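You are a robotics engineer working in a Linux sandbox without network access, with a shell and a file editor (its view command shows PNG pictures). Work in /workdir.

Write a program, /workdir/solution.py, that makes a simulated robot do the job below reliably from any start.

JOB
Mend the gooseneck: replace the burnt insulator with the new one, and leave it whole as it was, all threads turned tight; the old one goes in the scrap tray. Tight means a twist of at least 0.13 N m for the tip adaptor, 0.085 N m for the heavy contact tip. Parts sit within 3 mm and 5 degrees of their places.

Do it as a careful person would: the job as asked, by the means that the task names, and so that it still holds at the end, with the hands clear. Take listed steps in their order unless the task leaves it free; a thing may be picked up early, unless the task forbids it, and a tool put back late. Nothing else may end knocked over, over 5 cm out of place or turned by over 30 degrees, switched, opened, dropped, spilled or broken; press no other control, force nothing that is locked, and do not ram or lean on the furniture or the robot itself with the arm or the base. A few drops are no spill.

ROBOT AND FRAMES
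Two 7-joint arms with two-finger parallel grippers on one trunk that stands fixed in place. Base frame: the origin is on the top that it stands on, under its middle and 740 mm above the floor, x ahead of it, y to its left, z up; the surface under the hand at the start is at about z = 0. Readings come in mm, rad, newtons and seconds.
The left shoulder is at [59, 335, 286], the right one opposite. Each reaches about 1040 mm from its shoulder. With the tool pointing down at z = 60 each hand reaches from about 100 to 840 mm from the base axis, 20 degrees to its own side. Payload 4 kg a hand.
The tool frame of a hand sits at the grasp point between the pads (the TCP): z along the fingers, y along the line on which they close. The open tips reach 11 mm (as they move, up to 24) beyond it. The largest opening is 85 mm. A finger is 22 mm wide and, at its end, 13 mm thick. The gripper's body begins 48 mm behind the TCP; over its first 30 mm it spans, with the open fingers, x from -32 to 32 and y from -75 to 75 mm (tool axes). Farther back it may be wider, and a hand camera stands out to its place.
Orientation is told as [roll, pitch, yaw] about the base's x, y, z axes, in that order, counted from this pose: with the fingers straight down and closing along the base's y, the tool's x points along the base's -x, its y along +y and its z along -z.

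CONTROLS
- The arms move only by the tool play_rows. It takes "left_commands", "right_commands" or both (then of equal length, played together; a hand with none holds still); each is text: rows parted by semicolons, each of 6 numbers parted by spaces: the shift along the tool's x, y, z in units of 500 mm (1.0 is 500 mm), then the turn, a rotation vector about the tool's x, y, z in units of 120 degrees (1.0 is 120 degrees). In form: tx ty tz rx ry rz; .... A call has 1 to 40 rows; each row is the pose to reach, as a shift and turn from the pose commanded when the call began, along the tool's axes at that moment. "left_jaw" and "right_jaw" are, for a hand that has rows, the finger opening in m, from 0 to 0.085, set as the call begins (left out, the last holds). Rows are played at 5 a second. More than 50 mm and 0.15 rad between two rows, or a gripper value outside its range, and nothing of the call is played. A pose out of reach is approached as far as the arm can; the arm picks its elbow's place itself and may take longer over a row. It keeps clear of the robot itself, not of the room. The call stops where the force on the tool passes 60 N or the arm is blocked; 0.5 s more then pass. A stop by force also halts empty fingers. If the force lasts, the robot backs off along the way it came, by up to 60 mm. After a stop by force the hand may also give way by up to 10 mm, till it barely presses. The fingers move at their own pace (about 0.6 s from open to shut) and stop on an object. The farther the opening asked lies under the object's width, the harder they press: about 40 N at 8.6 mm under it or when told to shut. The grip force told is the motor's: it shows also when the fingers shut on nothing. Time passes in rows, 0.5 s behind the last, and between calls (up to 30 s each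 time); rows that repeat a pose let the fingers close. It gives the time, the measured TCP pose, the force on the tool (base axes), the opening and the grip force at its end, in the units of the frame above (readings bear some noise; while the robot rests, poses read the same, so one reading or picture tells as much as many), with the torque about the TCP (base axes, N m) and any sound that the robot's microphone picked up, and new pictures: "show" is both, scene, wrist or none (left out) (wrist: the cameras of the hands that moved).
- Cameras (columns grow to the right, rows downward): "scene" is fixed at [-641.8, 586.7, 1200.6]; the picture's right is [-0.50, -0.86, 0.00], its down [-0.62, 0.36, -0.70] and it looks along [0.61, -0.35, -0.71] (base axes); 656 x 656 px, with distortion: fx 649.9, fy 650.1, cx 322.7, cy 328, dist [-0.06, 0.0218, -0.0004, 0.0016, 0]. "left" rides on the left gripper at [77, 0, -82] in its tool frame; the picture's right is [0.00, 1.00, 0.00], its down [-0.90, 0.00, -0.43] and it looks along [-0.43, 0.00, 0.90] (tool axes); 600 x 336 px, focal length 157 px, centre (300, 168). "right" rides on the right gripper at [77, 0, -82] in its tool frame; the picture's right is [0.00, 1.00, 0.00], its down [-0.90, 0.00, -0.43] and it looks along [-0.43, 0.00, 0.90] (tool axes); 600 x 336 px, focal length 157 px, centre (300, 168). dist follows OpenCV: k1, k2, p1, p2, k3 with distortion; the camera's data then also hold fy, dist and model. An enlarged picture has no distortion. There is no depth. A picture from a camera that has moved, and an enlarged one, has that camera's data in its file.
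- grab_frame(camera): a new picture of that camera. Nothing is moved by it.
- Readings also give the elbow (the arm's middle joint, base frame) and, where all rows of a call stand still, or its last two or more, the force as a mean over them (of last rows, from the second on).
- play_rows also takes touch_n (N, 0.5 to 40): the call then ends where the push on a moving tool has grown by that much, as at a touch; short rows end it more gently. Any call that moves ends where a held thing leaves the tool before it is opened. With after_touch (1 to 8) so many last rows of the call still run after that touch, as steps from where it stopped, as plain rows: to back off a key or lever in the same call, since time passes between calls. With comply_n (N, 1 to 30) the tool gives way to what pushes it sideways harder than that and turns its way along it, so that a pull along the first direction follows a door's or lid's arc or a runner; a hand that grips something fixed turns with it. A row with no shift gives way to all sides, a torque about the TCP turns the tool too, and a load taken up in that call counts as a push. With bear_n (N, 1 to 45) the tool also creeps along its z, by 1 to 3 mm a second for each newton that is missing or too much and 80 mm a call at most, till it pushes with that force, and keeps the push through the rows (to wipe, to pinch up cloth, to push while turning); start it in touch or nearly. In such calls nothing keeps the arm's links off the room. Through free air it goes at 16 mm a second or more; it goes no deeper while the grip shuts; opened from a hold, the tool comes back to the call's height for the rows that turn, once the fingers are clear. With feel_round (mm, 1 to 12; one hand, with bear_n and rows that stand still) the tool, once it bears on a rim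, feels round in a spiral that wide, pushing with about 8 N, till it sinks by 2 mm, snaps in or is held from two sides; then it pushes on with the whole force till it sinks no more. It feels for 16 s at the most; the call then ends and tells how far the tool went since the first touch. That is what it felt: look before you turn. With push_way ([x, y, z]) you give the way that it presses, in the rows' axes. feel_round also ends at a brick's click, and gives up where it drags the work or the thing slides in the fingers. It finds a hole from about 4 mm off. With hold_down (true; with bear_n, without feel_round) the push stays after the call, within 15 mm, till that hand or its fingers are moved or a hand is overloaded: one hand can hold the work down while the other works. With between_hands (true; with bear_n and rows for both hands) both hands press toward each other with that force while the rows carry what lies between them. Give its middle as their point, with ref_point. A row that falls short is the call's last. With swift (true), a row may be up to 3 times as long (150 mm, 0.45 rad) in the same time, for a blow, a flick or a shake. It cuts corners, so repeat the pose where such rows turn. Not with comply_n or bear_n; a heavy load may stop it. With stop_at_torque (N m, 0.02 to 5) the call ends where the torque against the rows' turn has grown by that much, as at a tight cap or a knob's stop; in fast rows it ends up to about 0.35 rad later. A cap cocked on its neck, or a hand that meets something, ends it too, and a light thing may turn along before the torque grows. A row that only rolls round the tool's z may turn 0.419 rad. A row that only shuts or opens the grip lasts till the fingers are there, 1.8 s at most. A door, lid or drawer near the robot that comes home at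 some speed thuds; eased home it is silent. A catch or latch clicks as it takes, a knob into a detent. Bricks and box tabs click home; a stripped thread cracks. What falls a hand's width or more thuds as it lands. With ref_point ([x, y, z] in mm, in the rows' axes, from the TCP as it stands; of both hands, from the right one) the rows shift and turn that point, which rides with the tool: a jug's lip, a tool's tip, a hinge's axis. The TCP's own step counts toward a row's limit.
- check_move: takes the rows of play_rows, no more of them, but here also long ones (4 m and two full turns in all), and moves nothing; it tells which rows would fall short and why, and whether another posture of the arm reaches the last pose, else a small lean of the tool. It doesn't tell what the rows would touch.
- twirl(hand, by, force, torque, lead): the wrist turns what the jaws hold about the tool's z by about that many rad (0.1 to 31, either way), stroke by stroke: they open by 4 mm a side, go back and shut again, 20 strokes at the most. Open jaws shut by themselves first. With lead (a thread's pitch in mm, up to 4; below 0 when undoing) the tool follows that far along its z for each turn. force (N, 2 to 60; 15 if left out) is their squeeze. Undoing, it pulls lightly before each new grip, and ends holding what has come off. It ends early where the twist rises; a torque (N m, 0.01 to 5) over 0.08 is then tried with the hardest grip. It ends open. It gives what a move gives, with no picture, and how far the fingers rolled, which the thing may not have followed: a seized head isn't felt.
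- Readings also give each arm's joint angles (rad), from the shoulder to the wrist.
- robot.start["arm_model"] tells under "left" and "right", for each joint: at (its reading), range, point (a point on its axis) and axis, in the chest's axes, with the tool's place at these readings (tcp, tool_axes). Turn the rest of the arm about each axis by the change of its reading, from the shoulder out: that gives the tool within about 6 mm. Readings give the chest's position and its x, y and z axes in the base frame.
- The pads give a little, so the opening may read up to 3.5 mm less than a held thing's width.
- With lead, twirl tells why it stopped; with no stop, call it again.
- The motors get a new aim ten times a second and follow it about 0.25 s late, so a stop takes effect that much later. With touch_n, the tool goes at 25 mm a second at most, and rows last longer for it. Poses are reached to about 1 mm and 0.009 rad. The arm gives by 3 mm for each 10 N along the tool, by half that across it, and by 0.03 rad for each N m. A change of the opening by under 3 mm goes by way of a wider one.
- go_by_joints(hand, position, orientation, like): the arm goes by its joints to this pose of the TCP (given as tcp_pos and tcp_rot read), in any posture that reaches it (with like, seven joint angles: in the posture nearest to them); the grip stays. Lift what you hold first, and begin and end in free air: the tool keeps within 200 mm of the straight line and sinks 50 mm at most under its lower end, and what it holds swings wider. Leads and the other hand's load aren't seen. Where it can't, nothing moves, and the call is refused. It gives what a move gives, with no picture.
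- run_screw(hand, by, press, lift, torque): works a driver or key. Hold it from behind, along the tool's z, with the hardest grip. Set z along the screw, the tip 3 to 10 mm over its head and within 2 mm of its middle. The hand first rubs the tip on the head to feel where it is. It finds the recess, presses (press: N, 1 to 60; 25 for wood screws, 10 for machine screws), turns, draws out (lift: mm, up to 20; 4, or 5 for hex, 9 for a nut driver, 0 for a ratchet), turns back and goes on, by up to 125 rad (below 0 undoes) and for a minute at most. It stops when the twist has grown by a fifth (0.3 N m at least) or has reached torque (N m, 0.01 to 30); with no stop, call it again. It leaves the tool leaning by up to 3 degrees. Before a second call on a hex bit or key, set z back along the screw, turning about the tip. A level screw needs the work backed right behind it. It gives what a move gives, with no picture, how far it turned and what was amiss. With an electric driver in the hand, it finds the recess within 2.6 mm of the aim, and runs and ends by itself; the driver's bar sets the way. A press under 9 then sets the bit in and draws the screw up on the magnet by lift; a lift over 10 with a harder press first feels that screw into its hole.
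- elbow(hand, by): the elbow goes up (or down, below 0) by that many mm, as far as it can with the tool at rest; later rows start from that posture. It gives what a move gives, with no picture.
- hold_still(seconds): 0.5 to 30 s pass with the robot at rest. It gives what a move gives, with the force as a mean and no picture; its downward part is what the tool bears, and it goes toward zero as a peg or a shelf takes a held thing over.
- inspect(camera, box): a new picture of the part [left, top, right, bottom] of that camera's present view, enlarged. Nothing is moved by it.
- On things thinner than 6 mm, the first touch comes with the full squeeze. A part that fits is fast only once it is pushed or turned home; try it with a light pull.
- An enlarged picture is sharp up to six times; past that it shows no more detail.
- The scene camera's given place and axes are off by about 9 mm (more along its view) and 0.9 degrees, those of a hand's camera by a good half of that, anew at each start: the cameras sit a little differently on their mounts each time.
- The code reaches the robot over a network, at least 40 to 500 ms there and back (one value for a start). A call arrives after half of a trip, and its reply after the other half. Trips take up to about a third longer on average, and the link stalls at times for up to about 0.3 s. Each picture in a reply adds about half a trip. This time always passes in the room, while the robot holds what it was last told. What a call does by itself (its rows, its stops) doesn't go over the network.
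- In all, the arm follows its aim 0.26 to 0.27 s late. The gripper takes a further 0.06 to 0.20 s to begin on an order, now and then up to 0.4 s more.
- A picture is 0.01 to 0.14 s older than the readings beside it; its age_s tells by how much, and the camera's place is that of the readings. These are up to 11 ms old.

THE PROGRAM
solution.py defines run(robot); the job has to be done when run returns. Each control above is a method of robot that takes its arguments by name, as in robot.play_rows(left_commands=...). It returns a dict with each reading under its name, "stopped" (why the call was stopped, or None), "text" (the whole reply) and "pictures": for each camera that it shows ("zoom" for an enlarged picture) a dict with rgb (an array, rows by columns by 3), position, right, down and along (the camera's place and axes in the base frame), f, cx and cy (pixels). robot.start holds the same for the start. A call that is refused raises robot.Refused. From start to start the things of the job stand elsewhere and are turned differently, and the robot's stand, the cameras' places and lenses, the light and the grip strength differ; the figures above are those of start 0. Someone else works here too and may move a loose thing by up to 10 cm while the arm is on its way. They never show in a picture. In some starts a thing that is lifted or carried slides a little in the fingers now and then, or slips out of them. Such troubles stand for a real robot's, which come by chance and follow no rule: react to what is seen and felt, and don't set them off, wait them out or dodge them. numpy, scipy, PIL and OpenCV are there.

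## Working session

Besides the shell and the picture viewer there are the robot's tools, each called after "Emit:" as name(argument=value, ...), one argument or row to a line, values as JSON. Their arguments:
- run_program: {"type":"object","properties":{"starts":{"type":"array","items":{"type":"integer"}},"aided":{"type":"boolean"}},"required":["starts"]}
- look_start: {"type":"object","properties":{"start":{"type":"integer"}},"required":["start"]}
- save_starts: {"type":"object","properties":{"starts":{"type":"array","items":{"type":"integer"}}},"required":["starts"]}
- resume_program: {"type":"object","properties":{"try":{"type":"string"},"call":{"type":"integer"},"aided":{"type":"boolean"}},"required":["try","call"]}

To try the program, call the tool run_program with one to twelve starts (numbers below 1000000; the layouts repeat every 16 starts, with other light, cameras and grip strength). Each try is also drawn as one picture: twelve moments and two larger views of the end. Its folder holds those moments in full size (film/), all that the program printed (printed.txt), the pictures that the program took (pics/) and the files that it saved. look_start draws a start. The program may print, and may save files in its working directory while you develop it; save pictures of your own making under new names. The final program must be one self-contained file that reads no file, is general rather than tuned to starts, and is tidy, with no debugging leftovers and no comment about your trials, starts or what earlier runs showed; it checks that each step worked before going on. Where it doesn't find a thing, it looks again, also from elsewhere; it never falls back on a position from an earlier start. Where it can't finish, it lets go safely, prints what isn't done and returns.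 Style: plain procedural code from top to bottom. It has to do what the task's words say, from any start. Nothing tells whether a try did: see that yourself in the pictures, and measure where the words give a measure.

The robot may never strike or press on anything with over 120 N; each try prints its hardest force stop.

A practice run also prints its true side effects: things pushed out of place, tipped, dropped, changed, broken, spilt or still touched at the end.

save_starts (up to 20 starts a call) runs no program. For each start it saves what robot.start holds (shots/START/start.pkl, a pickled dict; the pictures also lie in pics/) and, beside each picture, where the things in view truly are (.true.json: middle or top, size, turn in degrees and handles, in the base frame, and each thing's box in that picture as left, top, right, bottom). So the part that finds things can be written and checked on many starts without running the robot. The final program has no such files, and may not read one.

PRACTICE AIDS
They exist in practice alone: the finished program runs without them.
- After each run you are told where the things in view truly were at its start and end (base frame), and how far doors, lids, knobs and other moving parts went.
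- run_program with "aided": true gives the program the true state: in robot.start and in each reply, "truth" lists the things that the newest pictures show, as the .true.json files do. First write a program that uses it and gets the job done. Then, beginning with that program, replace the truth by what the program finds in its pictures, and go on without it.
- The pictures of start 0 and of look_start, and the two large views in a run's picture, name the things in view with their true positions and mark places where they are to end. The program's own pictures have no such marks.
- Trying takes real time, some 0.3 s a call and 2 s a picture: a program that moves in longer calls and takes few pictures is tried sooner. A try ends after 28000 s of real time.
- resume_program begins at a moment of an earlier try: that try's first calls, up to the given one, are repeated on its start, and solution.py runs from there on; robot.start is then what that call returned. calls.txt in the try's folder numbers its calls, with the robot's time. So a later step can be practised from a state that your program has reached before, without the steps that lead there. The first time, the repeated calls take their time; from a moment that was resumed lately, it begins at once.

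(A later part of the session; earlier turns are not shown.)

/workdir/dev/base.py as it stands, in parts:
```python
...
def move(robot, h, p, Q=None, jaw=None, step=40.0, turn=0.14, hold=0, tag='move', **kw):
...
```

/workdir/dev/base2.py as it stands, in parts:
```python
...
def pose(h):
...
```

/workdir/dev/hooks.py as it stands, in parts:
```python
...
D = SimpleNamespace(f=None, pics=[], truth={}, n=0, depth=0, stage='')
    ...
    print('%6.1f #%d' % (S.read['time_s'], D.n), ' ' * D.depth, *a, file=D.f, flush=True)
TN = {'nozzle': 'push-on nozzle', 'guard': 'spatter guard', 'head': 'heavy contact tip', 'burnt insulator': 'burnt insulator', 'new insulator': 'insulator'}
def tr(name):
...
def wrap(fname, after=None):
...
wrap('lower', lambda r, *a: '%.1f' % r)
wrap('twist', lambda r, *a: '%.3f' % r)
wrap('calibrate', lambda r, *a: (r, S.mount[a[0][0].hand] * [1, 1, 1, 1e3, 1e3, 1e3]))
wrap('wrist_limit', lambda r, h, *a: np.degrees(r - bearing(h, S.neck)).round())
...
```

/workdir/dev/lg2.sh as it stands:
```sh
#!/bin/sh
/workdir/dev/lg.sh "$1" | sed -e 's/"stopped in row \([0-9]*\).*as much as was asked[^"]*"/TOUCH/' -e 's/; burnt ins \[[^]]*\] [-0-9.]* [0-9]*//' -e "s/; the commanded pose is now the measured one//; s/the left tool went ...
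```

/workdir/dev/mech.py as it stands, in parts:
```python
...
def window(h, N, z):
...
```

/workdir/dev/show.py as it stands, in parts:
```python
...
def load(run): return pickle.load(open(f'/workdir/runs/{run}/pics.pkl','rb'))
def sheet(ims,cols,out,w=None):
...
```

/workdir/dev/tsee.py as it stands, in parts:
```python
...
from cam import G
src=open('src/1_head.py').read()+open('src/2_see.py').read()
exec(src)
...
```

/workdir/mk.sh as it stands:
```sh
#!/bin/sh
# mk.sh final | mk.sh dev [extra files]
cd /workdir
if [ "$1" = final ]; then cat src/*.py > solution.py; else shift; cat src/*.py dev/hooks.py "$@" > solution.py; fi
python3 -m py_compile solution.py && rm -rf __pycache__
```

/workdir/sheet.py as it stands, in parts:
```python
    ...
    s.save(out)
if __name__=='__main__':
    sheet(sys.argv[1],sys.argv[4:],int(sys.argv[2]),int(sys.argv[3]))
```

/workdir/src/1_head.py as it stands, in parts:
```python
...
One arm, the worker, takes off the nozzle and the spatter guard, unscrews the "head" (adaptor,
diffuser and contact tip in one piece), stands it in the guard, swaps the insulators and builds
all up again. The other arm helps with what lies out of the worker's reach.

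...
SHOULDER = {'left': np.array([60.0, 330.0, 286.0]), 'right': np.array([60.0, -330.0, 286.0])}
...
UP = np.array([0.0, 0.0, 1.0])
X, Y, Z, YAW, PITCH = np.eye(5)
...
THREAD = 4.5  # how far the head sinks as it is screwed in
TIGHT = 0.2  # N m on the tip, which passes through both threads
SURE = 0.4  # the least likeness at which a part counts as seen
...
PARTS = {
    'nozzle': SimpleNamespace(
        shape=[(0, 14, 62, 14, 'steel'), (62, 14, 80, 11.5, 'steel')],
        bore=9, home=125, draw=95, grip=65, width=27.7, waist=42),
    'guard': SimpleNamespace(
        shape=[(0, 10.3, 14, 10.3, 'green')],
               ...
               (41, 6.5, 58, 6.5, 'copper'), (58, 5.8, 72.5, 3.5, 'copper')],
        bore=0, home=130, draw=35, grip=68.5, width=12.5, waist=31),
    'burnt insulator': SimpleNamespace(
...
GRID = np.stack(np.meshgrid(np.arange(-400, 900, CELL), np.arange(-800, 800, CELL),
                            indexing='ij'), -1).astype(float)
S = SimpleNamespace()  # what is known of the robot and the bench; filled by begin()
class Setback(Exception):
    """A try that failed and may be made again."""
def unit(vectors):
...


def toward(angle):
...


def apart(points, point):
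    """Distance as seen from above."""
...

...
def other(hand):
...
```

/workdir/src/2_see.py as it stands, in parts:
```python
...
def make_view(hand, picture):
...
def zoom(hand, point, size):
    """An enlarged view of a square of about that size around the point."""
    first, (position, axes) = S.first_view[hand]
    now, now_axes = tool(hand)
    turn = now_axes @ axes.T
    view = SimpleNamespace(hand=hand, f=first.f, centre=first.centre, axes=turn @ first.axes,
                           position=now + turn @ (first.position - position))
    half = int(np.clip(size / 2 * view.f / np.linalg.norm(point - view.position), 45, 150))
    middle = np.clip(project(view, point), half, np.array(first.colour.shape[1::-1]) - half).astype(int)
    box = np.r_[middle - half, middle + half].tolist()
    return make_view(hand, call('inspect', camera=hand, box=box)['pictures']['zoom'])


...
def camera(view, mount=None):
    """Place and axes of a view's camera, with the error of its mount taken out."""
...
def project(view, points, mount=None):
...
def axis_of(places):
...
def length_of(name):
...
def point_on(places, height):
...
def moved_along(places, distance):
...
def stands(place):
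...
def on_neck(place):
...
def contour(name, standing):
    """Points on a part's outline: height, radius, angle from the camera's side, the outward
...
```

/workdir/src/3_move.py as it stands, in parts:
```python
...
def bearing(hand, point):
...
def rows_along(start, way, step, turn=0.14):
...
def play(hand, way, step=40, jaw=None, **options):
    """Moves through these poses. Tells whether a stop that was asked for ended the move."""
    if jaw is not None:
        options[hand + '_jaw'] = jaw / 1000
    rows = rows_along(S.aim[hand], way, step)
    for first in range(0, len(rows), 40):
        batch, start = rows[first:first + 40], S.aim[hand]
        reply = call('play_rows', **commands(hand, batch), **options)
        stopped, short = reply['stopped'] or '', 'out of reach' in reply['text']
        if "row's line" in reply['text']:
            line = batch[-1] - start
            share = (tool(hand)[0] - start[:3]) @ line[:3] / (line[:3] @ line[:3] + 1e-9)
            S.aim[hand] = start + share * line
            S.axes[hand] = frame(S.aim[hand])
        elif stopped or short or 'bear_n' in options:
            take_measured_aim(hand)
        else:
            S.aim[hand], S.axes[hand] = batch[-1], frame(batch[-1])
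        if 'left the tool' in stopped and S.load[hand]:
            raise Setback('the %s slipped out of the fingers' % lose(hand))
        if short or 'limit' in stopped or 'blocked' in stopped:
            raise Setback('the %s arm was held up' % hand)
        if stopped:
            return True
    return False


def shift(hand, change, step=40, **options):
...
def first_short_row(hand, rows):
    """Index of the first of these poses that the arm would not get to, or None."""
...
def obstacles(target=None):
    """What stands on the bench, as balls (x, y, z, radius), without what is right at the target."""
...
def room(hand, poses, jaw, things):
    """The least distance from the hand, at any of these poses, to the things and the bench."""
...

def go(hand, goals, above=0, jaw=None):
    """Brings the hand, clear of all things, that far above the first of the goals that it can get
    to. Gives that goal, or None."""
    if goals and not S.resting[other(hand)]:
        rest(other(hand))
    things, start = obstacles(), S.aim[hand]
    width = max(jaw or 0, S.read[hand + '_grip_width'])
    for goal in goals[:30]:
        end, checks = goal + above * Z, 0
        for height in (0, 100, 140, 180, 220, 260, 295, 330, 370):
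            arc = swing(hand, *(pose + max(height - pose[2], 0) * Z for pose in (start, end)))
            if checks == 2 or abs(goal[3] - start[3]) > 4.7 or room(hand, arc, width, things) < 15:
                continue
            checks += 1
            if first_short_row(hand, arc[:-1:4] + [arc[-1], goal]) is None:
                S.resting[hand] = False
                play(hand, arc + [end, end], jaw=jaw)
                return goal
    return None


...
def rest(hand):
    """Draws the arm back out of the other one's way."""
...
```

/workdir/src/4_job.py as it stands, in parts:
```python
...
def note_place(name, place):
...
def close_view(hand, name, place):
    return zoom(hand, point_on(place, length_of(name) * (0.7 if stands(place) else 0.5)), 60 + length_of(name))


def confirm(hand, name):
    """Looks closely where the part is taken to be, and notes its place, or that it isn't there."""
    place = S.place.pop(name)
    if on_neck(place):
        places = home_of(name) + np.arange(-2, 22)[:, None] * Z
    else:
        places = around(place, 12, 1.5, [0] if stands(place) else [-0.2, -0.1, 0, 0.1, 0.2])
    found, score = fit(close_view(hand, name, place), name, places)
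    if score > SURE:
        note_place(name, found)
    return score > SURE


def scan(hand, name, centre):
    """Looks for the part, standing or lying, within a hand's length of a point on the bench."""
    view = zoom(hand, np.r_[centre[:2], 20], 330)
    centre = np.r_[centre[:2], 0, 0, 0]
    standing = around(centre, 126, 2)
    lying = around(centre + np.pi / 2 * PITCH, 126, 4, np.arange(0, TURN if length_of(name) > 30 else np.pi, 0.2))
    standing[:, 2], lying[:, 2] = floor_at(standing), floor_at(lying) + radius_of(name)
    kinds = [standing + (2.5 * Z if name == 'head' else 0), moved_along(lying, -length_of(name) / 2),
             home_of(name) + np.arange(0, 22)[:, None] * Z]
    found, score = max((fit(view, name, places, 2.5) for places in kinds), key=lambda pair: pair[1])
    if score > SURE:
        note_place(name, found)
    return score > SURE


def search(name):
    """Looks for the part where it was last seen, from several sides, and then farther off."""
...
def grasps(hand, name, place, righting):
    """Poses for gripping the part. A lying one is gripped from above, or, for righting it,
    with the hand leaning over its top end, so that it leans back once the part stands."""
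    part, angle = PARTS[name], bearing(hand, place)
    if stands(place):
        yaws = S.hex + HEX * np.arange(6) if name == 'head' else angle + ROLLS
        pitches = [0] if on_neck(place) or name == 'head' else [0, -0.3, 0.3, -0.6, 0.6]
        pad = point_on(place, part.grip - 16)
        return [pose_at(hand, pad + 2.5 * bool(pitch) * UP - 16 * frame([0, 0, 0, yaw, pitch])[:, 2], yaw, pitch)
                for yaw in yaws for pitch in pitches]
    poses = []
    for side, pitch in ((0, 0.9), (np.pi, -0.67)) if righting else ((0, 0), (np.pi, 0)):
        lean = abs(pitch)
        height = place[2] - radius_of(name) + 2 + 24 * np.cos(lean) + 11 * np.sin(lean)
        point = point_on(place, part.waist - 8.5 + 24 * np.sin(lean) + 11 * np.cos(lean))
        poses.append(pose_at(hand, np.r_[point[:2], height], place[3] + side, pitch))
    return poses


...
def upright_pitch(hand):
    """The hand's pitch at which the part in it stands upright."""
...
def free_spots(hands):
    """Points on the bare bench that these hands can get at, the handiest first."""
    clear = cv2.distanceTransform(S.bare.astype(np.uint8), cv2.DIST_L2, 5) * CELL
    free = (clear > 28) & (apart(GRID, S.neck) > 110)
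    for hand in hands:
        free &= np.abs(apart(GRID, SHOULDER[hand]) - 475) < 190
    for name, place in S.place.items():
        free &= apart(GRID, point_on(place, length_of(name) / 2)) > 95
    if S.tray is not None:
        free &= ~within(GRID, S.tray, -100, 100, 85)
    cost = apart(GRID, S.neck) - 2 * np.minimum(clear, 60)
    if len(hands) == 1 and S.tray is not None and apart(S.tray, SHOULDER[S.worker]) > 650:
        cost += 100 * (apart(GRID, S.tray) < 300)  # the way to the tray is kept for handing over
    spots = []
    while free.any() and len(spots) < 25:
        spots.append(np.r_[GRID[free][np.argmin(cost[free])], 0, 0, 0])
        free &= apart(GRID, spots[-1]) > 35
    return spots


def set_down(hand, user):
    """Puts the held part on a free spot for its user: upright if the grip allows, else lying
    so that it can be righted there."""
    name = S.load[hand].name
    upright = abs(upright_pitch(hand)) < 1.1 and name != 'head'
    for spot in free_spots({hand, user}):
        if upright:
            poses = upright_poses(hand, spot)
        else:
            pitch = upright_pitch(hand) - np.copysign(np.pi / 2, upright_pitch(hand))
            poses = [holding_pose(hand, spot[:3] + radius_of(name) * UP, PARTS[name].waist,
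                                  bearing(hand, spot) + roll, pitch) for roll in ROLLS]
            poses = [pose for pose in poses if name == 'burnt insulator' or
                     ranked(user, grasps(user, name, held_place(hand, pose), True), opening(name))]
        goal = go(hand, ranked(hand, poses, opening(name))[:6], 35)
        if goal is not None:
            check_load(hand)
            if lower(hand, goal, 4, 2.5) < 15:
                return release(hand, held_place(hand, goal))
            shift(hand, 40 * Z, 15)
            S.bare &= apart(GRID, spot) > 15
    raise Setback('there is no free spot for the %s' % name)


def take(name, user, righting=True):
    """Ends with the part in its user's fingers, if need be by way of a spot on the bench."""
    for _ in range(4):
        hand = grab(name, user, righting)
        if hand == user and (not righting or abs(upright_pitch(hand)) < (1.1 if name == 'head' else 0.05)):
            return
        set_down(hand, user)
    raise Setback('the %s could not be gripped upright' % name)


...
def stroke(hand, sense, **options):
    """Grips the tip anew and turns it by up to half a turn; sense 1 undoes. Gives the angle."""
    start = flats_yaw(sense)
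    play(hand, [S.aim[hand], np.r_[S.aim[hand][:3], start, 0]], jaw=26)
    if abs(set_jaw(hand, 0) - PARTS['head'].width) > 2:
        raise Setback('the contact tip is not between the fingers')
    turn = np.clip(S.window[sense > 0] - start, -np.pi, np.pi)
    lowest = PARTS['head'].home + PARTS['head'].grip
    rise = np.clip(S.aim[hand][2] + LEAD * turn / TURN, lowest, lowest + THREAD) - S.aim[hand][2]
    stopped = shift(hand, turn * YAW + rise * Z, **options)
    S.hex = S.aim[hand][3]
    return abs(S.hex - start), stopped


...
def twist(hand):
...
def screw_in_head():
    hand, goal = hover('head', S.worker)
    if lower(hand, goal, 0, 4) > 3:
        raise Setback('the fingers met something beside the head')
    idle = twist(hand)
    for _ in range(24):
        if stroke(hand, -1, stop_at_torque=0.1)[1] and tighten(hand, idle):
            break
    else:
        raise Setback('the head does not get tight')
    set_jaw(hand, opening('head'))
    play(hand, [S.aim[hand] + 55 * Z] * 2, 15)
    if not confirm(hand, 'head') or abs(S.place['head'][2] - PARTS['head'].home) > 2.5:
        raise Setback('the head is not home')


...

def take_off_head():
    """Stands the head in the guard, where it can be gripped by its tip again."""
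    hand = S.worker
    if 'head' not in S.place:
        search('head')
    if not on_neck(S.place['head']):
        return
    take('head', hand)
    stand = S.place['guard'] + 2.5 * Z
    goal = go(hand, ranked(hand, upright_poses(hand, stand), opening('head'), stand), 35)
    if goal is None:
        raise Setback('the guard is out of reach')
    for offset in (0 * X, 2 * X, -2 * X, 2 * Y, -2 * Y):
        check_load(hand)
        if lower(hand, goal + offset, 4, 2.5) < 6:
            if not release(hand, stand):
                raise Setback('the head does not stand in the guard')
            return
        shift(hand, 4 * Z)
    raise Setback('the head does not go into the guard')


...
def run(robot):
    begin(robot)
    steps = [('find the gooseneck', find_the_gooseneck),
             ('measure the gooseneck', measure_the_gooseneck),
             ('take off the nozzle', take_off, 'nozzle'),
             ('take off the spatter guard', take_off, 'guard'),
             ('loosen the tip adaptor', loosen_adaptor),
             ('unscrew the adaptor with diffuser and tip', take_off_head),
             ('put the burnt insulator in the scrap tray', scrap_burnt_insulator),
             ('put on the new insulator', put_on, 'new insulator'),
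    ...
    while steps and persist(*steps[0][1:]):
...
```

```bash
cd /workdir && cat >> dev/hooks.py <<'E'
_refine = refine
def refine(view, name, *a):
    r = _refine(view, name, *a)
    for q in D.pics[::-1]:
        if np.allclose(q['position'], view.position) and q['f'] == view.f: q.setdefault('fits', []).append((name, r[0], r[1])); break
    return r
E
cat > dev/rv.py <<'E'
import sys,time; sys.path.insert(0,'/workdir/dev')
from show import *
import glob
exec(''.join(open(f).read() for f in sorted(glob.glob('/workdir/src/*.py'))))
np.set_printoptions(precision=2,suppress=True,linewidth=200)
TN = {'nozzle': 'push-on nozzle', 'guard': 'spatter guard', 'head': 'heavy contact tip', 'burnt insulator': 'burnt insulator', 'new insulator': 'insulator'}
def pics(run):
    ps=load(run)
    for p in ps: p['rgb']=cv2.imdecode(p['jpg'],1)
    return ps
def use(p):
    S.mount={p['hand']:p['mount']}; S.wood={p['hand']:p['wood']}; S.neck=p['neck']; S.tray=p['tray']
    return make_view(p['hand'],p)
def outline(view,name,place):
    points = contour(name, stands(place))
    height, radius, angle = (np.array([p[k] for p in points])[:, None] for k in range(3))
    axis=axis_of(place); sight=camera(view)[0]-point_on(place,length_of(name)/2); facing=sight@axis
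    near=unit(sight-facing*axis)*(1 if facing>0 else -1)
    return project(view,place[:3]+height*axis+radius*(np.cos(angle)*near+np.sin(angle)*np.cross(axis,near)))
def drawn(p,fits=None,text=''):
    v=use(p); im=p['rgb'].copy()
    fits=p.get('fits',[]) if fits is None else fits
    if fits:
        name,place,score=max(fits,key=lambda f:f[2]); text+=' %.2f'%score
        for u in outline(v,name,place): cv2.circle(im,tuple(int(x) for x in u.round()),2,(0,255,255),-1)
    cv2.putText(im,'#%d %s%s'%(p['n'],p['stage'][:22],text),(4,22),0,0.7,(255,255,0),2)
    return im
def true_of(p,name):
    for t in p['truth'] or []:
        if t['name']==TN.get(name,name): return t
if __name__=='__main__':
    ps=pics(sys.argv[1]); a,b=(int(sys.argv[2]),int(sys.argv[3])) if len(sys.argv)>3 else (0,1e9)
    sel=[p for p in ps if a<=p['n']<=b and (p['f']>160 or len(sys.argv)>4)]
    print(len(sel),[p['rgb'].shape for p in sel][:3])
    sheet([drawn(p) for p in sel],6 if len(sel)>8 else 4,'v.png',w=320 if len(sel)>8 else 480)
E
python3 dev/rv.py 023_start2 40 9999
```

```text
22 [(336, 600, 3), (336, 600, 3), (336, 600, 3)]
```

View /workdir/pics/v.png

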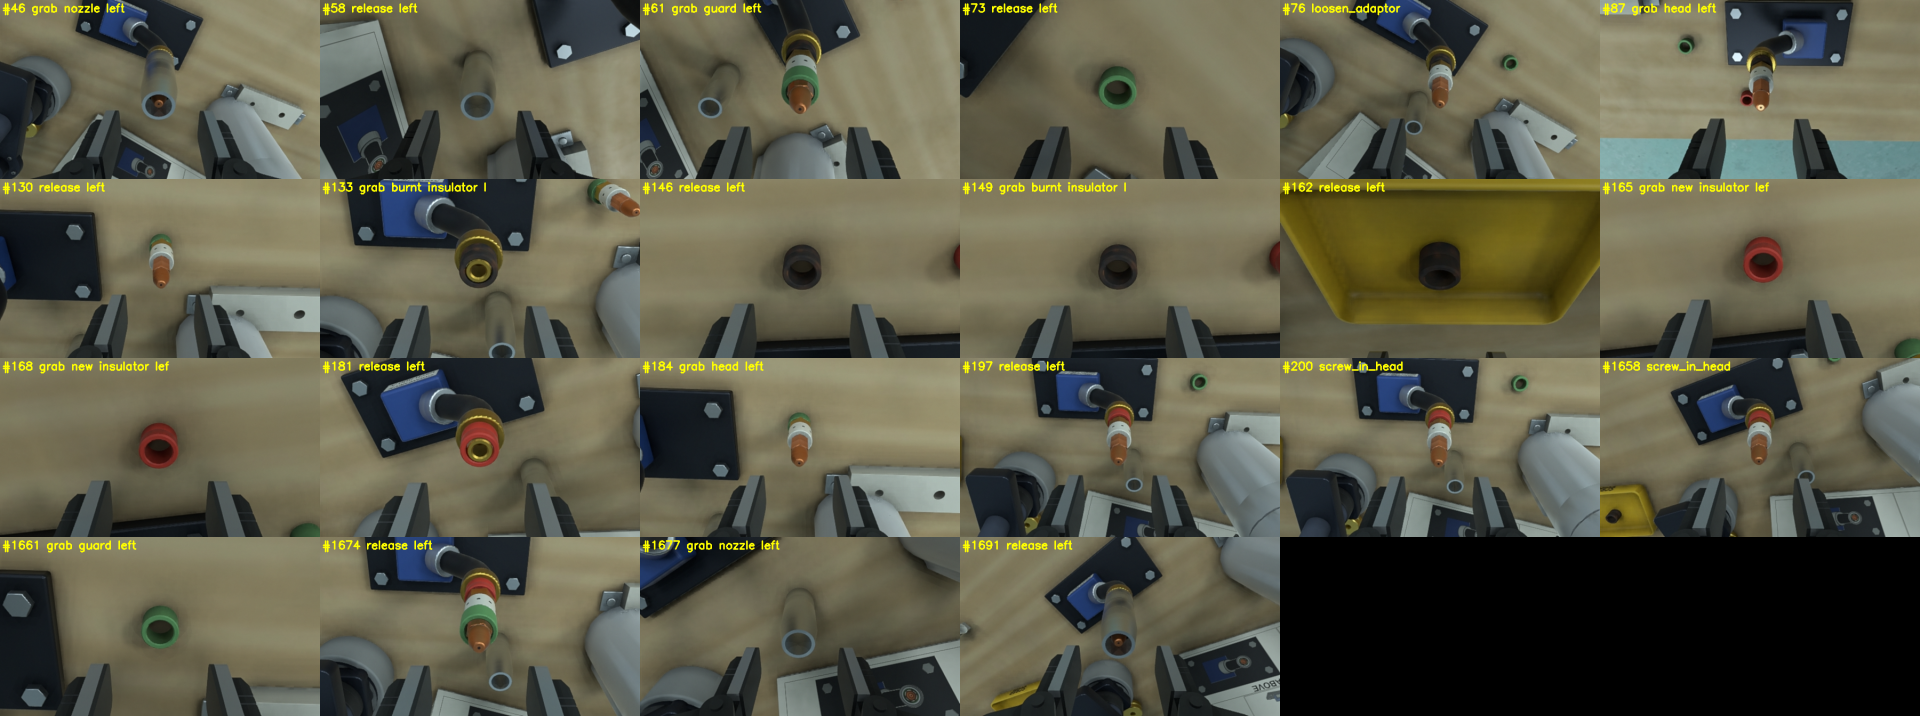

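```bash
cd /workdir && cat > dev/ed.py <<'E'
import re
def sub(file, old, new):
    s=open('/workdir/src/'+file).read()
    assert s.count(old)==1,(file,s.count(old),old[:80])
    open('/workdir/src/'+file,'w').write(s.replace(old,new))
def fn(file, name, new):
    s=open('/workdir/src/'+file).read()
    m=re.search(r'^def %s\(.*?(?=^def |^# ---|^class |\Z)'%name,s,re.S|re.M); assert m,name
    open('/workdir/src/'+file,'w').write(s[:m.start()]+(new.strip('\n')+'\n\n\n' if new else '')+s[m.end():])
E
python3 - <<'E'
exec(open('dev/ed.py').read())
sub('1_head.py','stands it in the guard, swaps the insulators and builds\nall up again.','stands them on the bench, swaps the insulators and builds\nall up again.')
sub('1_head.py','TIGHT = 0.2 ','TIGHT = 0.19 ')
sub('1_head.py','grip=68.5','grip=68')
sub('2_see.py','''    half = int(np.clip(size / 2 * view.f / np.linalg.norm(point - view.position), 45, 150))
    middle = np.clip(project(view, point), half, np.array(first.colour.shape[1::-1]) - half).astype(int)
''','''    whole = np.array(first.colour.shape[1::-1])
    share = np.clip(size * view.f / np.linalg.norm(point - view.position) / whole[1], 1 / 6, 0.9)
    half = np.round(whole * share / 2).astype(int)
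    middle = np.clip(project(view, point), half, whole - half).astype(int)
''')
sub('2_see.py','"""An enlarged view of a square of about that size around the point."""','"""An enlarged view, about that many mm high, around the point."""')
fn('3_move.py','swing','''
def swing(hand, start, end, bulge):
    """Poses from start to end on an arc round the arm's base, bulging sideways by that angle."""
    ends = np.array([[apart(pose, SHOULDER[hand]), bearing(hand, pose), *pose[2:]] for pose in (start, end)])
    arc = np.linspace(*ends, len(rows_along(start, [end], 33)) + 1 + round(20 * abs(bulge)))
    arc += bulge * np.sin(np.linspace(0, np.pi, len(arc)))[:, None] * [0, 1, 0, 1, 0]
    return [np.r_[SHOULDER[hand][:2] + radius * toward(angle)[:2], rest] for radius, angle, *rest in arc]


def route(hand, goal, end, jaw, things):
    """A clear way to the end pose, from which the hand can go on to the goal, or None."""
    start, checks = S.aim[hand], 0
    for bulge in (0, 0.3, -0.3):
        for height in (0, 110, 160, 210, 260, 295, 330, 370):
            arc = swing(hand, *(pose + max(height - pose[2], 0) * Z for pose in (start, end)), bulge)
            if height and height <= min(start[2], end[2]) or room(hand, arc, jaw, things) < 15:
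                continue
            rows = rows_along(start, arc + [end], 40)
            rows = rows[:-1:len(rows) // 38 + 1] + [end, goal]
            short, checks = first_short_row(hand, rows), checks + 1
            if short is None:
                return arc + [end, end]
            if short >= len(rows) - 2 or checks == 4:
                return None
            if checks % 2 == 0:
                break
    return None
''')
fn('3_move.py','go','''
def go(hand, goals, above=0, jaw=None):
    """Brings the hand, clear of all things, that far above the first of the goals that it can get
    to. Gives that goal, or None."""
    if goals and not S.resting[other(hand)]:
        rest(other(hand))
    things, width = obstacles(), max(jaw or 0, S.read[hand + '_grip_width'])
    for goal in goals[:20]:
        way = abs(goal[3] - S.aim[hand][3]) < 4.7 and route(hand, goal, goal + above * Z, width, things)
        if way:
            S.resting[hand] = False
            if not play(hand, way, jaw=jaw):
                return goal
    return None
''')
sub('3_move.py','''        if short or 'limit' in stopped or 'blocked' in stopped:
            raise Setback('the %s arm was held up' % hand)
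        if stopped:
            return True''','''        if 'limit' in stopped or 'blocked' in stopped:
            raise Setback('the %s arm was held up' % hand)
        if stopped or short:
            return True''')
sub('3_move.py','"""Moves through these poses. Tells whether a stop that was asked for ended the move."""','"""Moves through these poses. Tells whether the move ended early."""')
sub('4_job.py',"60 + length_of(name))","70 if stands(place) else 60 + length_of(name))")
sub('4_job.py',"""    if score > SURE:
        note_place(name, found)
    return score > SURE


def scan""","""    if score > SURE:
        found[2] = max(found[2], PARTS[name].home * on_neck(found))
        note_place(name, found)
    return score > SURE


def scan""")
sub('4_job.py',"standing + (2.5 * Z if name == 'head' else 0), moved_along(lying, -length_of(name) / 2),\n             home_of","standing, moved_along(lying, -length_of(name) / 2), home_of")
sub('4_job.py',"[0] if on_neck(place) or name == 'head' else","[0] if on_neck(place) else")
sub('4_job.py',"upright = abs(upright_pitch(hand)) < 1.1 and name != 'head'","upright = abs(upright_pitch(hand)) < 1.1")
sub('4_job.py',"abs(upright_pitch(hand)) < (1.1 if name == 'head' else 0.05))","abs(upright_pitch(hand)) < 0.05)")
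sub('4_job.py',"""    cost = apart(GRID, S.neck) - 2 * np.minimum(clear, 60)
""","""    cost = apart(GRID, S.neck) - 2 * np.minimum(clear, 60)
    for column, distance in ((SHOULDER['left'], 220), (SHOULDER['right'], 220), (0 * UP, 160)):
        cost += 2 * np.maximum(distance - apart(GRID, column), 0)
""")
fn('4_job.py','take_off_head','')
fn('4_job.py','twist','')
sub('4_job.py',"('unscrew the adaptor with diffuser and tip', take_off_head)","('unscrew the adaptor with diffuser and tip', take_off, 'head')")
sub('4_job.py',"    idle = twist(hand)\n","")
sub('4_job.py',"stroke(hand, -1, stop_at_torque=0.1)[1] and tighten(hand, idle)","stroke(hand, -1, stop_at_torque=0.1) and tighten(hand)")
sub('4_job.py',"    return abs(S.hex - start), stopped","    return stopped")
sub('4_job.py',"sense 1 undoes. Gives the angle.","sense 1 undoes.\n    Tells whether the turn ended early.")
fn('4_job.py','tighten','''
def tighten(hand):
    """Turns on in small steps. Tells whether the twist got high enough. It is read right after
    each step, as the pads creep, and as a mean over three steps, as it is noisy."""
    twists = []
    while len(twists) < 24 and S.aim[hand][3] - 0.07 > S.window[0]:
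        shift(hand, -0.07 * YAW)
        twists.append(S.read[hand + '_moment'][2])
        if S.read[hand + '_grip_width'] < 13:  # the pads still lie on the flats
            S.hex = S.aim[hand][3]
        if sum(twists[-3:]) > 3 * TIGHT:
            return True
    return False
''')
h=open('dev/hooks.py').read().replace(' take_off_head','').replace("wrap('twist', lambda r, *a: '%.3f' % r)\n","wrap('tighten', lambda r, *a: r)\n")
open('dev/hooks.py','w').write(h)
E
./mk.sh dev
```

```text
(no output)
```

Emit:
run_program(
  starts=[0,1,3,4,8,14],
  aided=true,
)

```text
start 0: the program ran to its end; ended at 310 s after 264 calls; force stops 0; side effects: none; picture: runs/024_start0/film.png
truly, at the start (base frame, mm): insulator middle [153.0, 58.0, 8.0], turned -95.0 degrees; push-on nozzle middle [42.0, 155.0, 165.0], turned -90.0 degrees; scrap top [82.0, -179.0, 4.0], turned -124.0 degrees; leaflet middle [272.0, 398.0, 133.0], turned -78.0 degrees
truly, at the end (base frame, mm): insulator middle [153.0, 58.0, 8.0], turned -95.0 degrees; gas diffuser middle [235.0, 100.0, 32.0], turned -73.0 degrees; spatter guard middle [155.0, 151.0, 7.0], turned -161.0 degrees; tip adaptor middle [235.0, 100.0, 20.0], turned -73.0 degrees; heavy contact tip middle [235.0, 100.0, 52.0], turned -72.0 degrees; push-on nozzle middle [-68.0, 149.0, 40.0], turned -33.0 degrees; burnt insulator middle [81.0, -186.0, 12.0], turned -122.0 degrees; scrap top [82.0, -179.0, 4.0], turned -124.0 degrees; leaflet middle [272.0, 398.0, 133.0], turned -78.0 degrees; inlet guide middle [-48.0, -125.0, 20.0], turned -92.0 degrees
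Setback: the burnt insulator is not to be seen
Setback: 0.0851 is not a number from 0 to 0.085
Setback: 0.0851 is not a number from 0 to 0.085
Setback: 0.0851 is not a number from 0 to 0.085
Setback: 0.0851 is not a number from 0 to 0.085
Setback: 0.0851 is not a number from 0 to 0.085
Setback: 0.0851 is not a number from 0 to 0.085
Setback: 0.0851 is not a number from 0 to 0.085
Setback: 0.0851 is not a number from 0 to 0.085
Setback: 0.0851 is not a number from 0 to 0.085
Setback: 0.0851 is not a number from 0 to 0.085
Setback: 0.0851 is not a number from 0 to 0.085
Setback: 0.0851 is not a number from 0 to 0.085
Setback: 0.0851 is not a number from 0 to 0.085
Not done: put the burnt insulator in the scrap tray; put on the new insulator; set in the adaptor with diffuser and tip; turn the threads tight; put on the spatter guard; push on the nozzle.

start 1: the program ran to its end; ended at 602 s after 342 calls; force stops 0; side effects: none; picture: runs/024_start1/film.png
truly, at the start (base frame, mm): insulator middle [190.0, -135.0, 8.0], turned 34.0 degrees; push-on nozzle middle [108.0, -205.0, 165.0], turned 90.0 degrees; scrap top [72.0, 135.0, 4.0], turned 103.0 degrees; inlet guide middle [198.0, 75.0, 20.0], turned 88.0 degrees
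truly, at the end (base frame, mm): spatter guard middle [109.0, -205.0, 178.0], turned 8.0 degrees; heavy contact tip middle [108.0, -205.0, 182.0], turned 98.0 degrees; push-on nozzle middle [108.0, -205.0, 166.0], turned 90.0 degrees; burnt insulator middle [67.0, 141.0, 12.0], turned -12.0 degrees; scrap top [72.0, 135.0, 4.0], turned 103.0 degrees; inlet guide middle [198.0, 75.0, 20.0], turned 88.0 degrees; scrap tray middle [72.0, 135.0, 13.0], turned 103.0 degrees
The gooseneck is mended.

start 3: the program ran to its end; ended at 674 s after 411 calls; force stops 0; side effects: none; picture: runs/024_start3/film.png
truly, at the start (base frame, mm): insulator middle [286.0, 198.0, 8.0], turned 152.0 degrees; heavy contact tip middle [210.0, 292.0, 182.0], turned -135.0 degrees; push-on nozzle middle [210.0, 292.0, 165.0], turned -135.0 degrees; scrap top [173.0, 74.0, 4.0], turned -122.0 degrees; grooved drive roll middle [274.0, 2.0, 10.0], turned -141.0 degrees; leaflet middle [565.0, 223.0, 133.0], turned -150.0 degrees
truly, at the end (base frame, mm): insulator middle [209.0, 292.0, 133.0], turned 161.0 degrees; spatter guard middle [210.0, 292.0, 178.0], turned -31.0 degrees; heavy contact tip middle [210.0, 292.0, 182.0], turned -122.0 degrees; push-on nozzle middle [210.0, 292.0, 165.0], turned 5.0 degrees; burnt insulator middle [176.0, 72.0, 12.0], turned -137.0 degrees; scrap top [173.0, 74.0, 4.0], turned -122.0 degrees
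Setback: the right arm was held up
The gooseneck is mended.

start 4: the program ran to its end; ended at 718 s after 653 calls; force stops 0; side effects: none; picture: runs/024_start4/film.png
truly, at the start (base frame, mm): insulator middle [203.0, -194.0, 8.0], turned 160.0 degrees; heavy contact tip middle [203.0, -285.0, 182.0], turned -45.0 degrees; push-on nozzle middle [203.0, -285.0, 165.0], turned -45.0 degrees; scrap top [442.0, -482.0, 4.0], turned -56.0 degrees; leaflet middle [319.0, -28.0, 133.0], turned -41.0 degrees; inlet guide middle [337.0, -547.0, 20.0], turned -47.0 degrees; grooved drive roll middle [493.0, -221.0, 10.0], turned -51.0 degrees; scrap tray middle [442.0, -482.0, 13.0], turned -56.0 degrees
truly, at the end (base frame, mm): insulator middle [203.0, -194.0, 8.0], turned 160.0 degrees; gas diffuser middle [-65.0, -151.0, 32.0], turned -105.0 degrees; spatter guard middle [181.0, -102.0, 7.0], turned 155.0 degrees; tip adaptor middle [-65.0, -151.0, 20.0], turned -105.0 degrees; heavy contact tip middle [-65.0, -151.0, 52.0], turned -104.0 degrees; push-on nozzle middle [296.0, -218.0, 40.0], turned -55.0 degrees; burnt insulator middle [466.0, -470.0, 12.0], turned -100.0 degrees; scrap top [446.0, -477.0, 4.0], turned -55.0 degrees; leaflet middle [319.0, -28.0, 133.0], turned -41.0 degrees
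Setback: the left hand does not get to the tray
Setback: the burnt insulator is not clearly seen
Setback: the burnt insulator is not clearly seen
Setback: the burnt insulator is not to be seen
Setback: 0.0852 is not a number from 0 to 0.085
Setback: 0.0852 is not a number from 0 to 0.085
Setback: 0.0852 is not a number from 0 to 0.085
Setback: 0.0852 is not a number from 0 to 0.085
Setback: 0.0852 is not a number from 0 to 0.085
Setback: 0.0852 is not a number from 0 to 0.085
Setback: 0.0852 is not a number from 0 to 0.085
Setback: 0.0852 is not a number from 0 to 0.085
Setback: 0.0852 is not a number from 0 to 0.085
Setback: 0.0852 is not a number from 0 to 0.085
Not done: put the burnt insulator in the scrap tray; put on the new insulator; set in the adaptor with diffuser and tip; turn the threads tight; put on the spatter guard; push on the nozzle.

start 8: the program ran to its end; ended at 380 s after 247 calls; force stops 0; side effects: none; picture: runs/024_start8/film.png
truly, at the start (base frame, mm): insulator middle [17.0, -106.0, 8.0], turned 128.0 degrees; heavy contact tip middle [108.0, -205.0, 182.0], turned 90.0 degrees; push-on nozzle middle [108.0, -205.0, 165.0], turned 90.0 degrees; scrap top [106.0, 129.0, 4.0], turned 88.0 degrees
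truly, at the end (base frame, mm): insulator middle [17.0, -106.0, 8.0], turned 128.0 degrees; gas diffuser middle [235.0, -254.0, 32.0], turned 126.0 degrees; spatter guard middle [205.0, -66.0, 7.0], turned 125.0 degrees; tip adaptor middle [235.0, -254.0, 20.0], turned 126.0 degrees; heavy contact tip middle [235.0, -254.0, 52.0], turned 127.0 degrees; push-on nozzle middle [208.0, -163.0, 40.0], turned 82.0 degrees; burnt insulator middle [103.0, 130.0, 12.0], turned -2.0 degrees; scrap top [106.0, 129.0, 4.0], turned 88.0 degrees; inlet guide middle [198.0, 75.0, 20.0], turned 88.0 degrees; scrap tray middle [106.0, 129.0, 13.0], turned 88.0 degrees
Setback: no hand can get at the new insulator
Setback: no hand can get at the new insulator
Setback: no hand can get at the new insulator
Setback: no hand can get at the new insulator
Setback: no hand can get at the new insulator
Setback: no hand can get at the new insulator
Setback: no hand can get at the new insulator
Not done: put on the new insulator; set in the adaptor with diffuser and tip; turn the threads tight; put on the spatter guard; push on the nozzle.

start 14: the program ran to its end; ended at 354 s after 231 calls; force stops 0; side effects: none; picture: runs/024_start14/film.png
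truly, at the start (base frame, mm): insulator middle [313.0, -461.0, 8.0], turned -149.0 degrees; heavy contact tip middle [203.0, -285.0, 182.0], turned -45.0 degrees; push-on nozzle middle [203.0, -285.0, 165.0], turned -45.0 degrees; scrap top [433.0, -331.0, 4.0], turned -64.0 degrees; leaflet middle [361.0, 58.0, 133.0], turned -33.0 degrees; grooved drive roll middle [493.0, -221.0, 10.0], turned -51.0 degrees; inlet guide middle [337.0, -547.0, 20.0], turned -47.0 degrees
truly, at the end (base frame, mm): insulator middle [313.0, -461.0, 8.0], turned -149.0 degrees; gas diffuser middle [258.0, -79.0, 32.0], turned -24.0 degrees; spatter guard middle [305.0, -247.0, 7.0], turned -55.0 degrees; tip adaptor middle [258.0, -79.0, 20.0], turned -24.0 degrees; heavy contact tip middle [258.0, -79.0, 52.0], turned -23.0 degrees; push-on nozzle middle [197.0, -151.0, 40.0], turned -43.0 degrees; burnt insulator middle [432.0, -333.0, 12.0], turned -70.0 degrees; scrap top [433.0, -331.0, 4.0], turned -64.0 degrees; leaflet middle [361.0, 58.0, 133.0], turned -33.0 degrees
Setback: the burnt insulator is not to be seen
Setback: 0.0851 is not a number from 0 to 0.085
Setback: 0.0851 is not a number from 0 to 0.085
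Setback: 0.0851 is not a number from 0 to 0.085
Setback: 0.0851 is not a number from 0 to 0.085
Setback: 0.0851 is not a number from 0 to 0.085
Setback: 0.0851 is not a number from 0 to 0.085
Setback: 0.0851 is not a number from 0 to 0.085
Setback: 0.0851 is not a number from 0 to 0.085
Setback: 0.0851 is not a number from 0 to 0.085
Setback: 0.0851 is not a number from 0 to 0.085
Setback: 0.0851 is not a number from 0 to 0.085
Setback: 0.0851 is not a number from 0 to 0.085
Setback: 0.0851 is not a number from 0 to 0.085
Not done: put the burnt insulator in the scrap tray; put on the new insulator; set in the adaptor with diffuser and tip; turn the threads tight; put on the spatter guard; push on the nozzle.
```

```bash
cd /workdir && grep -B6 -A3 "held up" runs/024_start3/log.txt | cut -c1-250; echo; tail -12 runs/024_start1/log.txt | cut -c1-230; cat > /tmp/a.py <<'E'
exec(open('dev/rv.py').read().split("if __name__")[0])
ims=[]
for r in ('024_start0','024_start1','024_start3','024_start4','024_start8','024_start14'):
    sel=[p for p in pics(r) if p['f']>600 and any(f[0]=='burnt insulator' for f in p.get('fits',[]))]
    ims+=[drawn(p,text=' s'+r[9:]) for p in sel[:5]]
sheet(ims,5,'v.png',w=384)
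E
python3 /tmp/a.py
```

```text
 326.7 #266     . r [367.4   8.1 107.2] [ 0.   -0.01 -0.55] F [0.0, 0.4, -1.8] Mz 0.01 w 12.1  ['the right upper arm leant on something, up to 35 N', 'hardest press of base, trunk or arm so far: 35 N']
 330.8 #267     . r [373.2   7.2  72.3] [ 0.01 -0.01 -0.55] F [-0.2, 0.6, -0.3] Mz 0.01 w 12.1 {'touch_n': 3} ['the right upper arm leant on something, up to 57 N', 'hardest press of base, trunk or arm so far: 57 N']
 330.8 #267    = lower right [368.85   5.72  67.99   5.72   0.  ] 4 2.5 -> 4.3
 330.8 #267    > release right [370.   5.   0.   0.   0.]
 332.3 #268     . r [371.6   6.4  69.2] [ 0.01 -0.01 -0.56] F [0.4, 0.7, 0.2] Mz -0.01 w 36.9 {'right_jaw': 0.0364} ['the right upper arm leant on something, up to 47 N', 'hardest press of base, trunk or arm so far: 57 N']
 333.7 #269     . r [362.8   9.6  81.9] [ 0.    0.   -0.54] F [0.1, -0.3, 0.7] Mz 0.02 w 36.9  ['the right upper arm leant on something, up to 53 N', 'hardest press of base, trunk or arm so far: 57 N', 'stopped in row 3 (right hand): the arm was bloc
 333.7 #269     SETBACK the right arm was held up
 333.7 #269  > back_off
 335.4 #270   . r [364.2   9.4  82.2] [-0.01  0.   -0.54] F [0.2, -0.4, 0.4] Mz 0.0 w 45.6 {'right_jaw': 0.046} ['the right upper arm leant on something, up to 10 N', 'hardest press of base, trunk or arm so far: 57 N']
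 337.2 #271   . r [362.7   8.6 153. ] [-0.01  0.   -0.54] F [0.0, -0.1, 0.6] Mz -0.03 w 45.6  ['the right upper arm leant on something, up to 8 N', 'hardest press of base, trunk or arm so far: 57 N']

 583.4 #334   = lower left [ 107.85 -205.05  192.3     2.02    0.  ] 3 2.5 -> 14.7
 592.0 #335   . l [ 108.1 -205.6  193.5] [-0.    0.    2.02] F [-0.5, -0.6, 2.6] Mz 0.0 w 27.9 {'feel_round': 4, 'bear_n': 10} ["left hand out of reach, approached as far as the arm can: row 3 (row 3: the arm would meet the robot'
 592.9 #336   . l [ 108.1 -205.6  193.5] [-0.    0.    2.02] F [-0.4, 0.2, 2.6] Mz 0.03 w 27.9 {'bear_n': 10} ["left hand out of reach, approached as far as the arm can: row 1 (row 1: the arm would meet the robot's body; short by 
 592.9 #336   > release left [ 107.58 -204.49  125.      0.      0.  ]
 595.2 #337    . l [ 108.2 -205.5  191.9] [-0.    0.    2.02] F [-0.2, -0.5, -0.1] Mz 0.01 w 45.8 {'left_jaw': 0.046} 
 597.0 #338    . l [ 108.5 -205.3  247.4] [-0.    0.    2.02] F [-0.2, -0.4, 0.5] Mz -0.01 w 45.8  
 597.0 #339    = refine _ nozzle _ [1] 1.0 -> 0.77 mid [ 107.58 -204.49  166.  ] [0. 0.] T([108.0, -205.0, 166.0] tilt 0 yaw 90.0 @339)
 597.0 #339  > clear_hands
 597.0 #339   > rest left
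 600.0 #341     . l [ 96.9 -87.4 358.6] [0.   0.   1.67] F [-0.2, 0.0, 0.0] Mz 0.02 w 45.8  
 600.0 #341    = go left [17] -> [ 97.57 -88.32 360.     1.67   0.  ]
 602.1 #342    . l [ 80.6 100.8 449.9] [0.   0.   1.66] F [-0.7, -0.2, -0.7] Mz 0.02 w 45.8 {'hand': 'left'} 
```

View /workdir/pics/v.png

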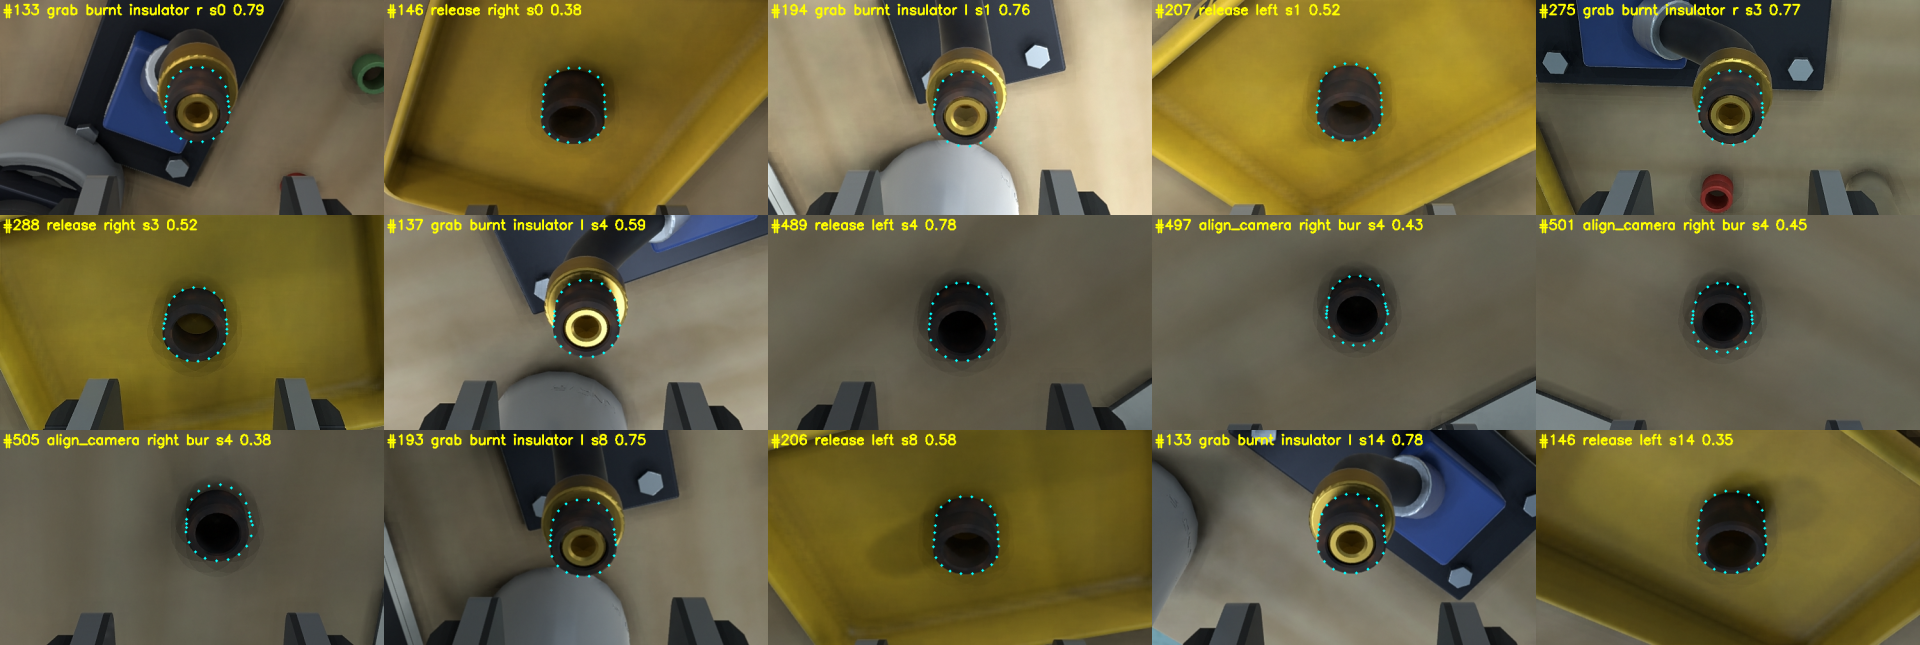

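```bash
cd /workdir && sed -n '/> put_on new/,$p' runs/024_start8/log.txt | cut -c1-250 | head -24; grep -c check runs/024_start*/log.txt; grep -h "leant" runs/02[34]*/log.txt | wc -l;  grep -E "leant|= go" runs/024_start3/log.txt | cut -c1-170 | sed -n '8,20p'; python3 dev/rv.py 024_start8 205 230 all
```

```text
 332.8 #206  > put_on new insulator
 332.8 #206   > grab new insulator left True
 332.8 #206    = go left [0] 55 39.0 -> None
 332.8 #206    = go right [0] 55 39.0 -> None
 332.8 #206    SETBACK no hand can get at the new insulator
 332.8 #206  > back_off
 334.5 #207   . l [110.3 127.6  87.6] [-0.   -0.3   2.85] F [0.0, 0.2, 0.8] Mz 0.02 w 46.3 {'left_jaw': 0.046} ['head pan, tilt: [-0.305, 1.201]']
 336.2 #208   . l [110.  127.9 157.9] [ 0.   -0.3   2.85] F [-0.3, -0.1, -0.5] Mz 0.01 w 46.3  ['head pan, tilt: [-0.305, 1.201]']
 336.2 #208  > put_on new insulator
 336.2 #208   > grab new insulator left True
 336.2 #208    > search new insulator
 342.5 #210      . l [  18.8 -105.1  290.4] [-0.   -0.    1.49] F [-0.1, 0.8, 0.7] Mz 0.0 w 84.9 {'left_jaw': 0.085} ['head pan, tilt: [-0.305, 1.201]']
 342.5 #210     = go left [17] -> [  20.   -105.    290.      1.49    0.  ]
 342.5 #212     = refine _ new insulator _ [2] 2.5 -> 0.93 mid [  17.  -105.5    8. ] [0. 0.] T([17.0, -106.0, 8.0] tilt 0 yaw 128.0 @212)
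 342.5 #212     = refine _ new insulator _ [3] 2.5 -> 0.78 mid [  16.75 -105.75   10.5 ] [1.92 1.57] T([17.0, -106.0, 8.0] tilt 0 yaw 128.0 @212)
 342.5 #212     = refine _ new insulator _ [1] 2.5 -> 0.00 mid [ 108.   -204.49  124.5 ] [0. 0.] T([17.0, -106.0, 8.0] tilt 0 yaw 128.0 @212)
 342.5 #212    = go left [0] 55 39.0 -> None
 342.5 #212    = go right [0] 55 39.0 -> None
 342.5 #212    SETBACK no hand can get at the new insulator
 342.5 #212  > back_off
 345.6 #213   . l [  18.9 -105.   290.6] [-0.   -0.    1.49] F [-0.3, 0.0, -0.8] Mz -0.01 w 84.9 {'left_jaw': 0.0849} ['head pan, tilt: [-0.305, 1.201]']
 346.5 #214   . l [  18.9 -105.   290.6] [-0.   -0.    1.49] F [-0.2, 1.1, -0.5] Mz -0.01 w 84.9  ['head pan, tilt: [-0.305, 1.201]']
 346.5 #214  > put_on new insulator
 346.5 #214   > grab new insulator left True
runs/024_start0/log.txt:68
runs/024_start1/log.txt:2
runs/024_start14/log.txt:25
runs/024_start3/log.txt:143
runs/024_start4/log.txt:341
runs/024_start8/log.txt:1
7
  90.3 #53    = go right [6] 35 -> [354.95 265.07  64.7    5.31   0.  ]
 103.2 #60    = go right [17] 55 38.6 -> [210.44 291.68 197.5    5.18   0.  ]
 113.8 #66    = go right [0] 35 -> None
 113.8 #66    = go right [0] 35 -> None
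 119.3 #68    = go right [6] 35 -> [292.9   68.21  27.85   6.99   0.  ]
 132.9 #75   = go right [6] 55 36.4 -> [210.44 291.68 198.     7.07   0.  ]
 159.7 #86    = go right [5] 55 36.4 -> [210.44 291.68 198.     2.36   0.  ]
 264.3 #147    = go right [6] 35 -> None
 264.3 #171    = go right [6] 35 -> None
 264.3 #195    = go right [6] 35 -> None
 264.3 #215    = go right [6] 35 -> None
 264.3 #239    = go right [6] 35 -> None
 264.3 #263    = go right [6] 35 -> None
9 [(336, 600, 3), (336, 600, 3), (336, 600, 3)]
```

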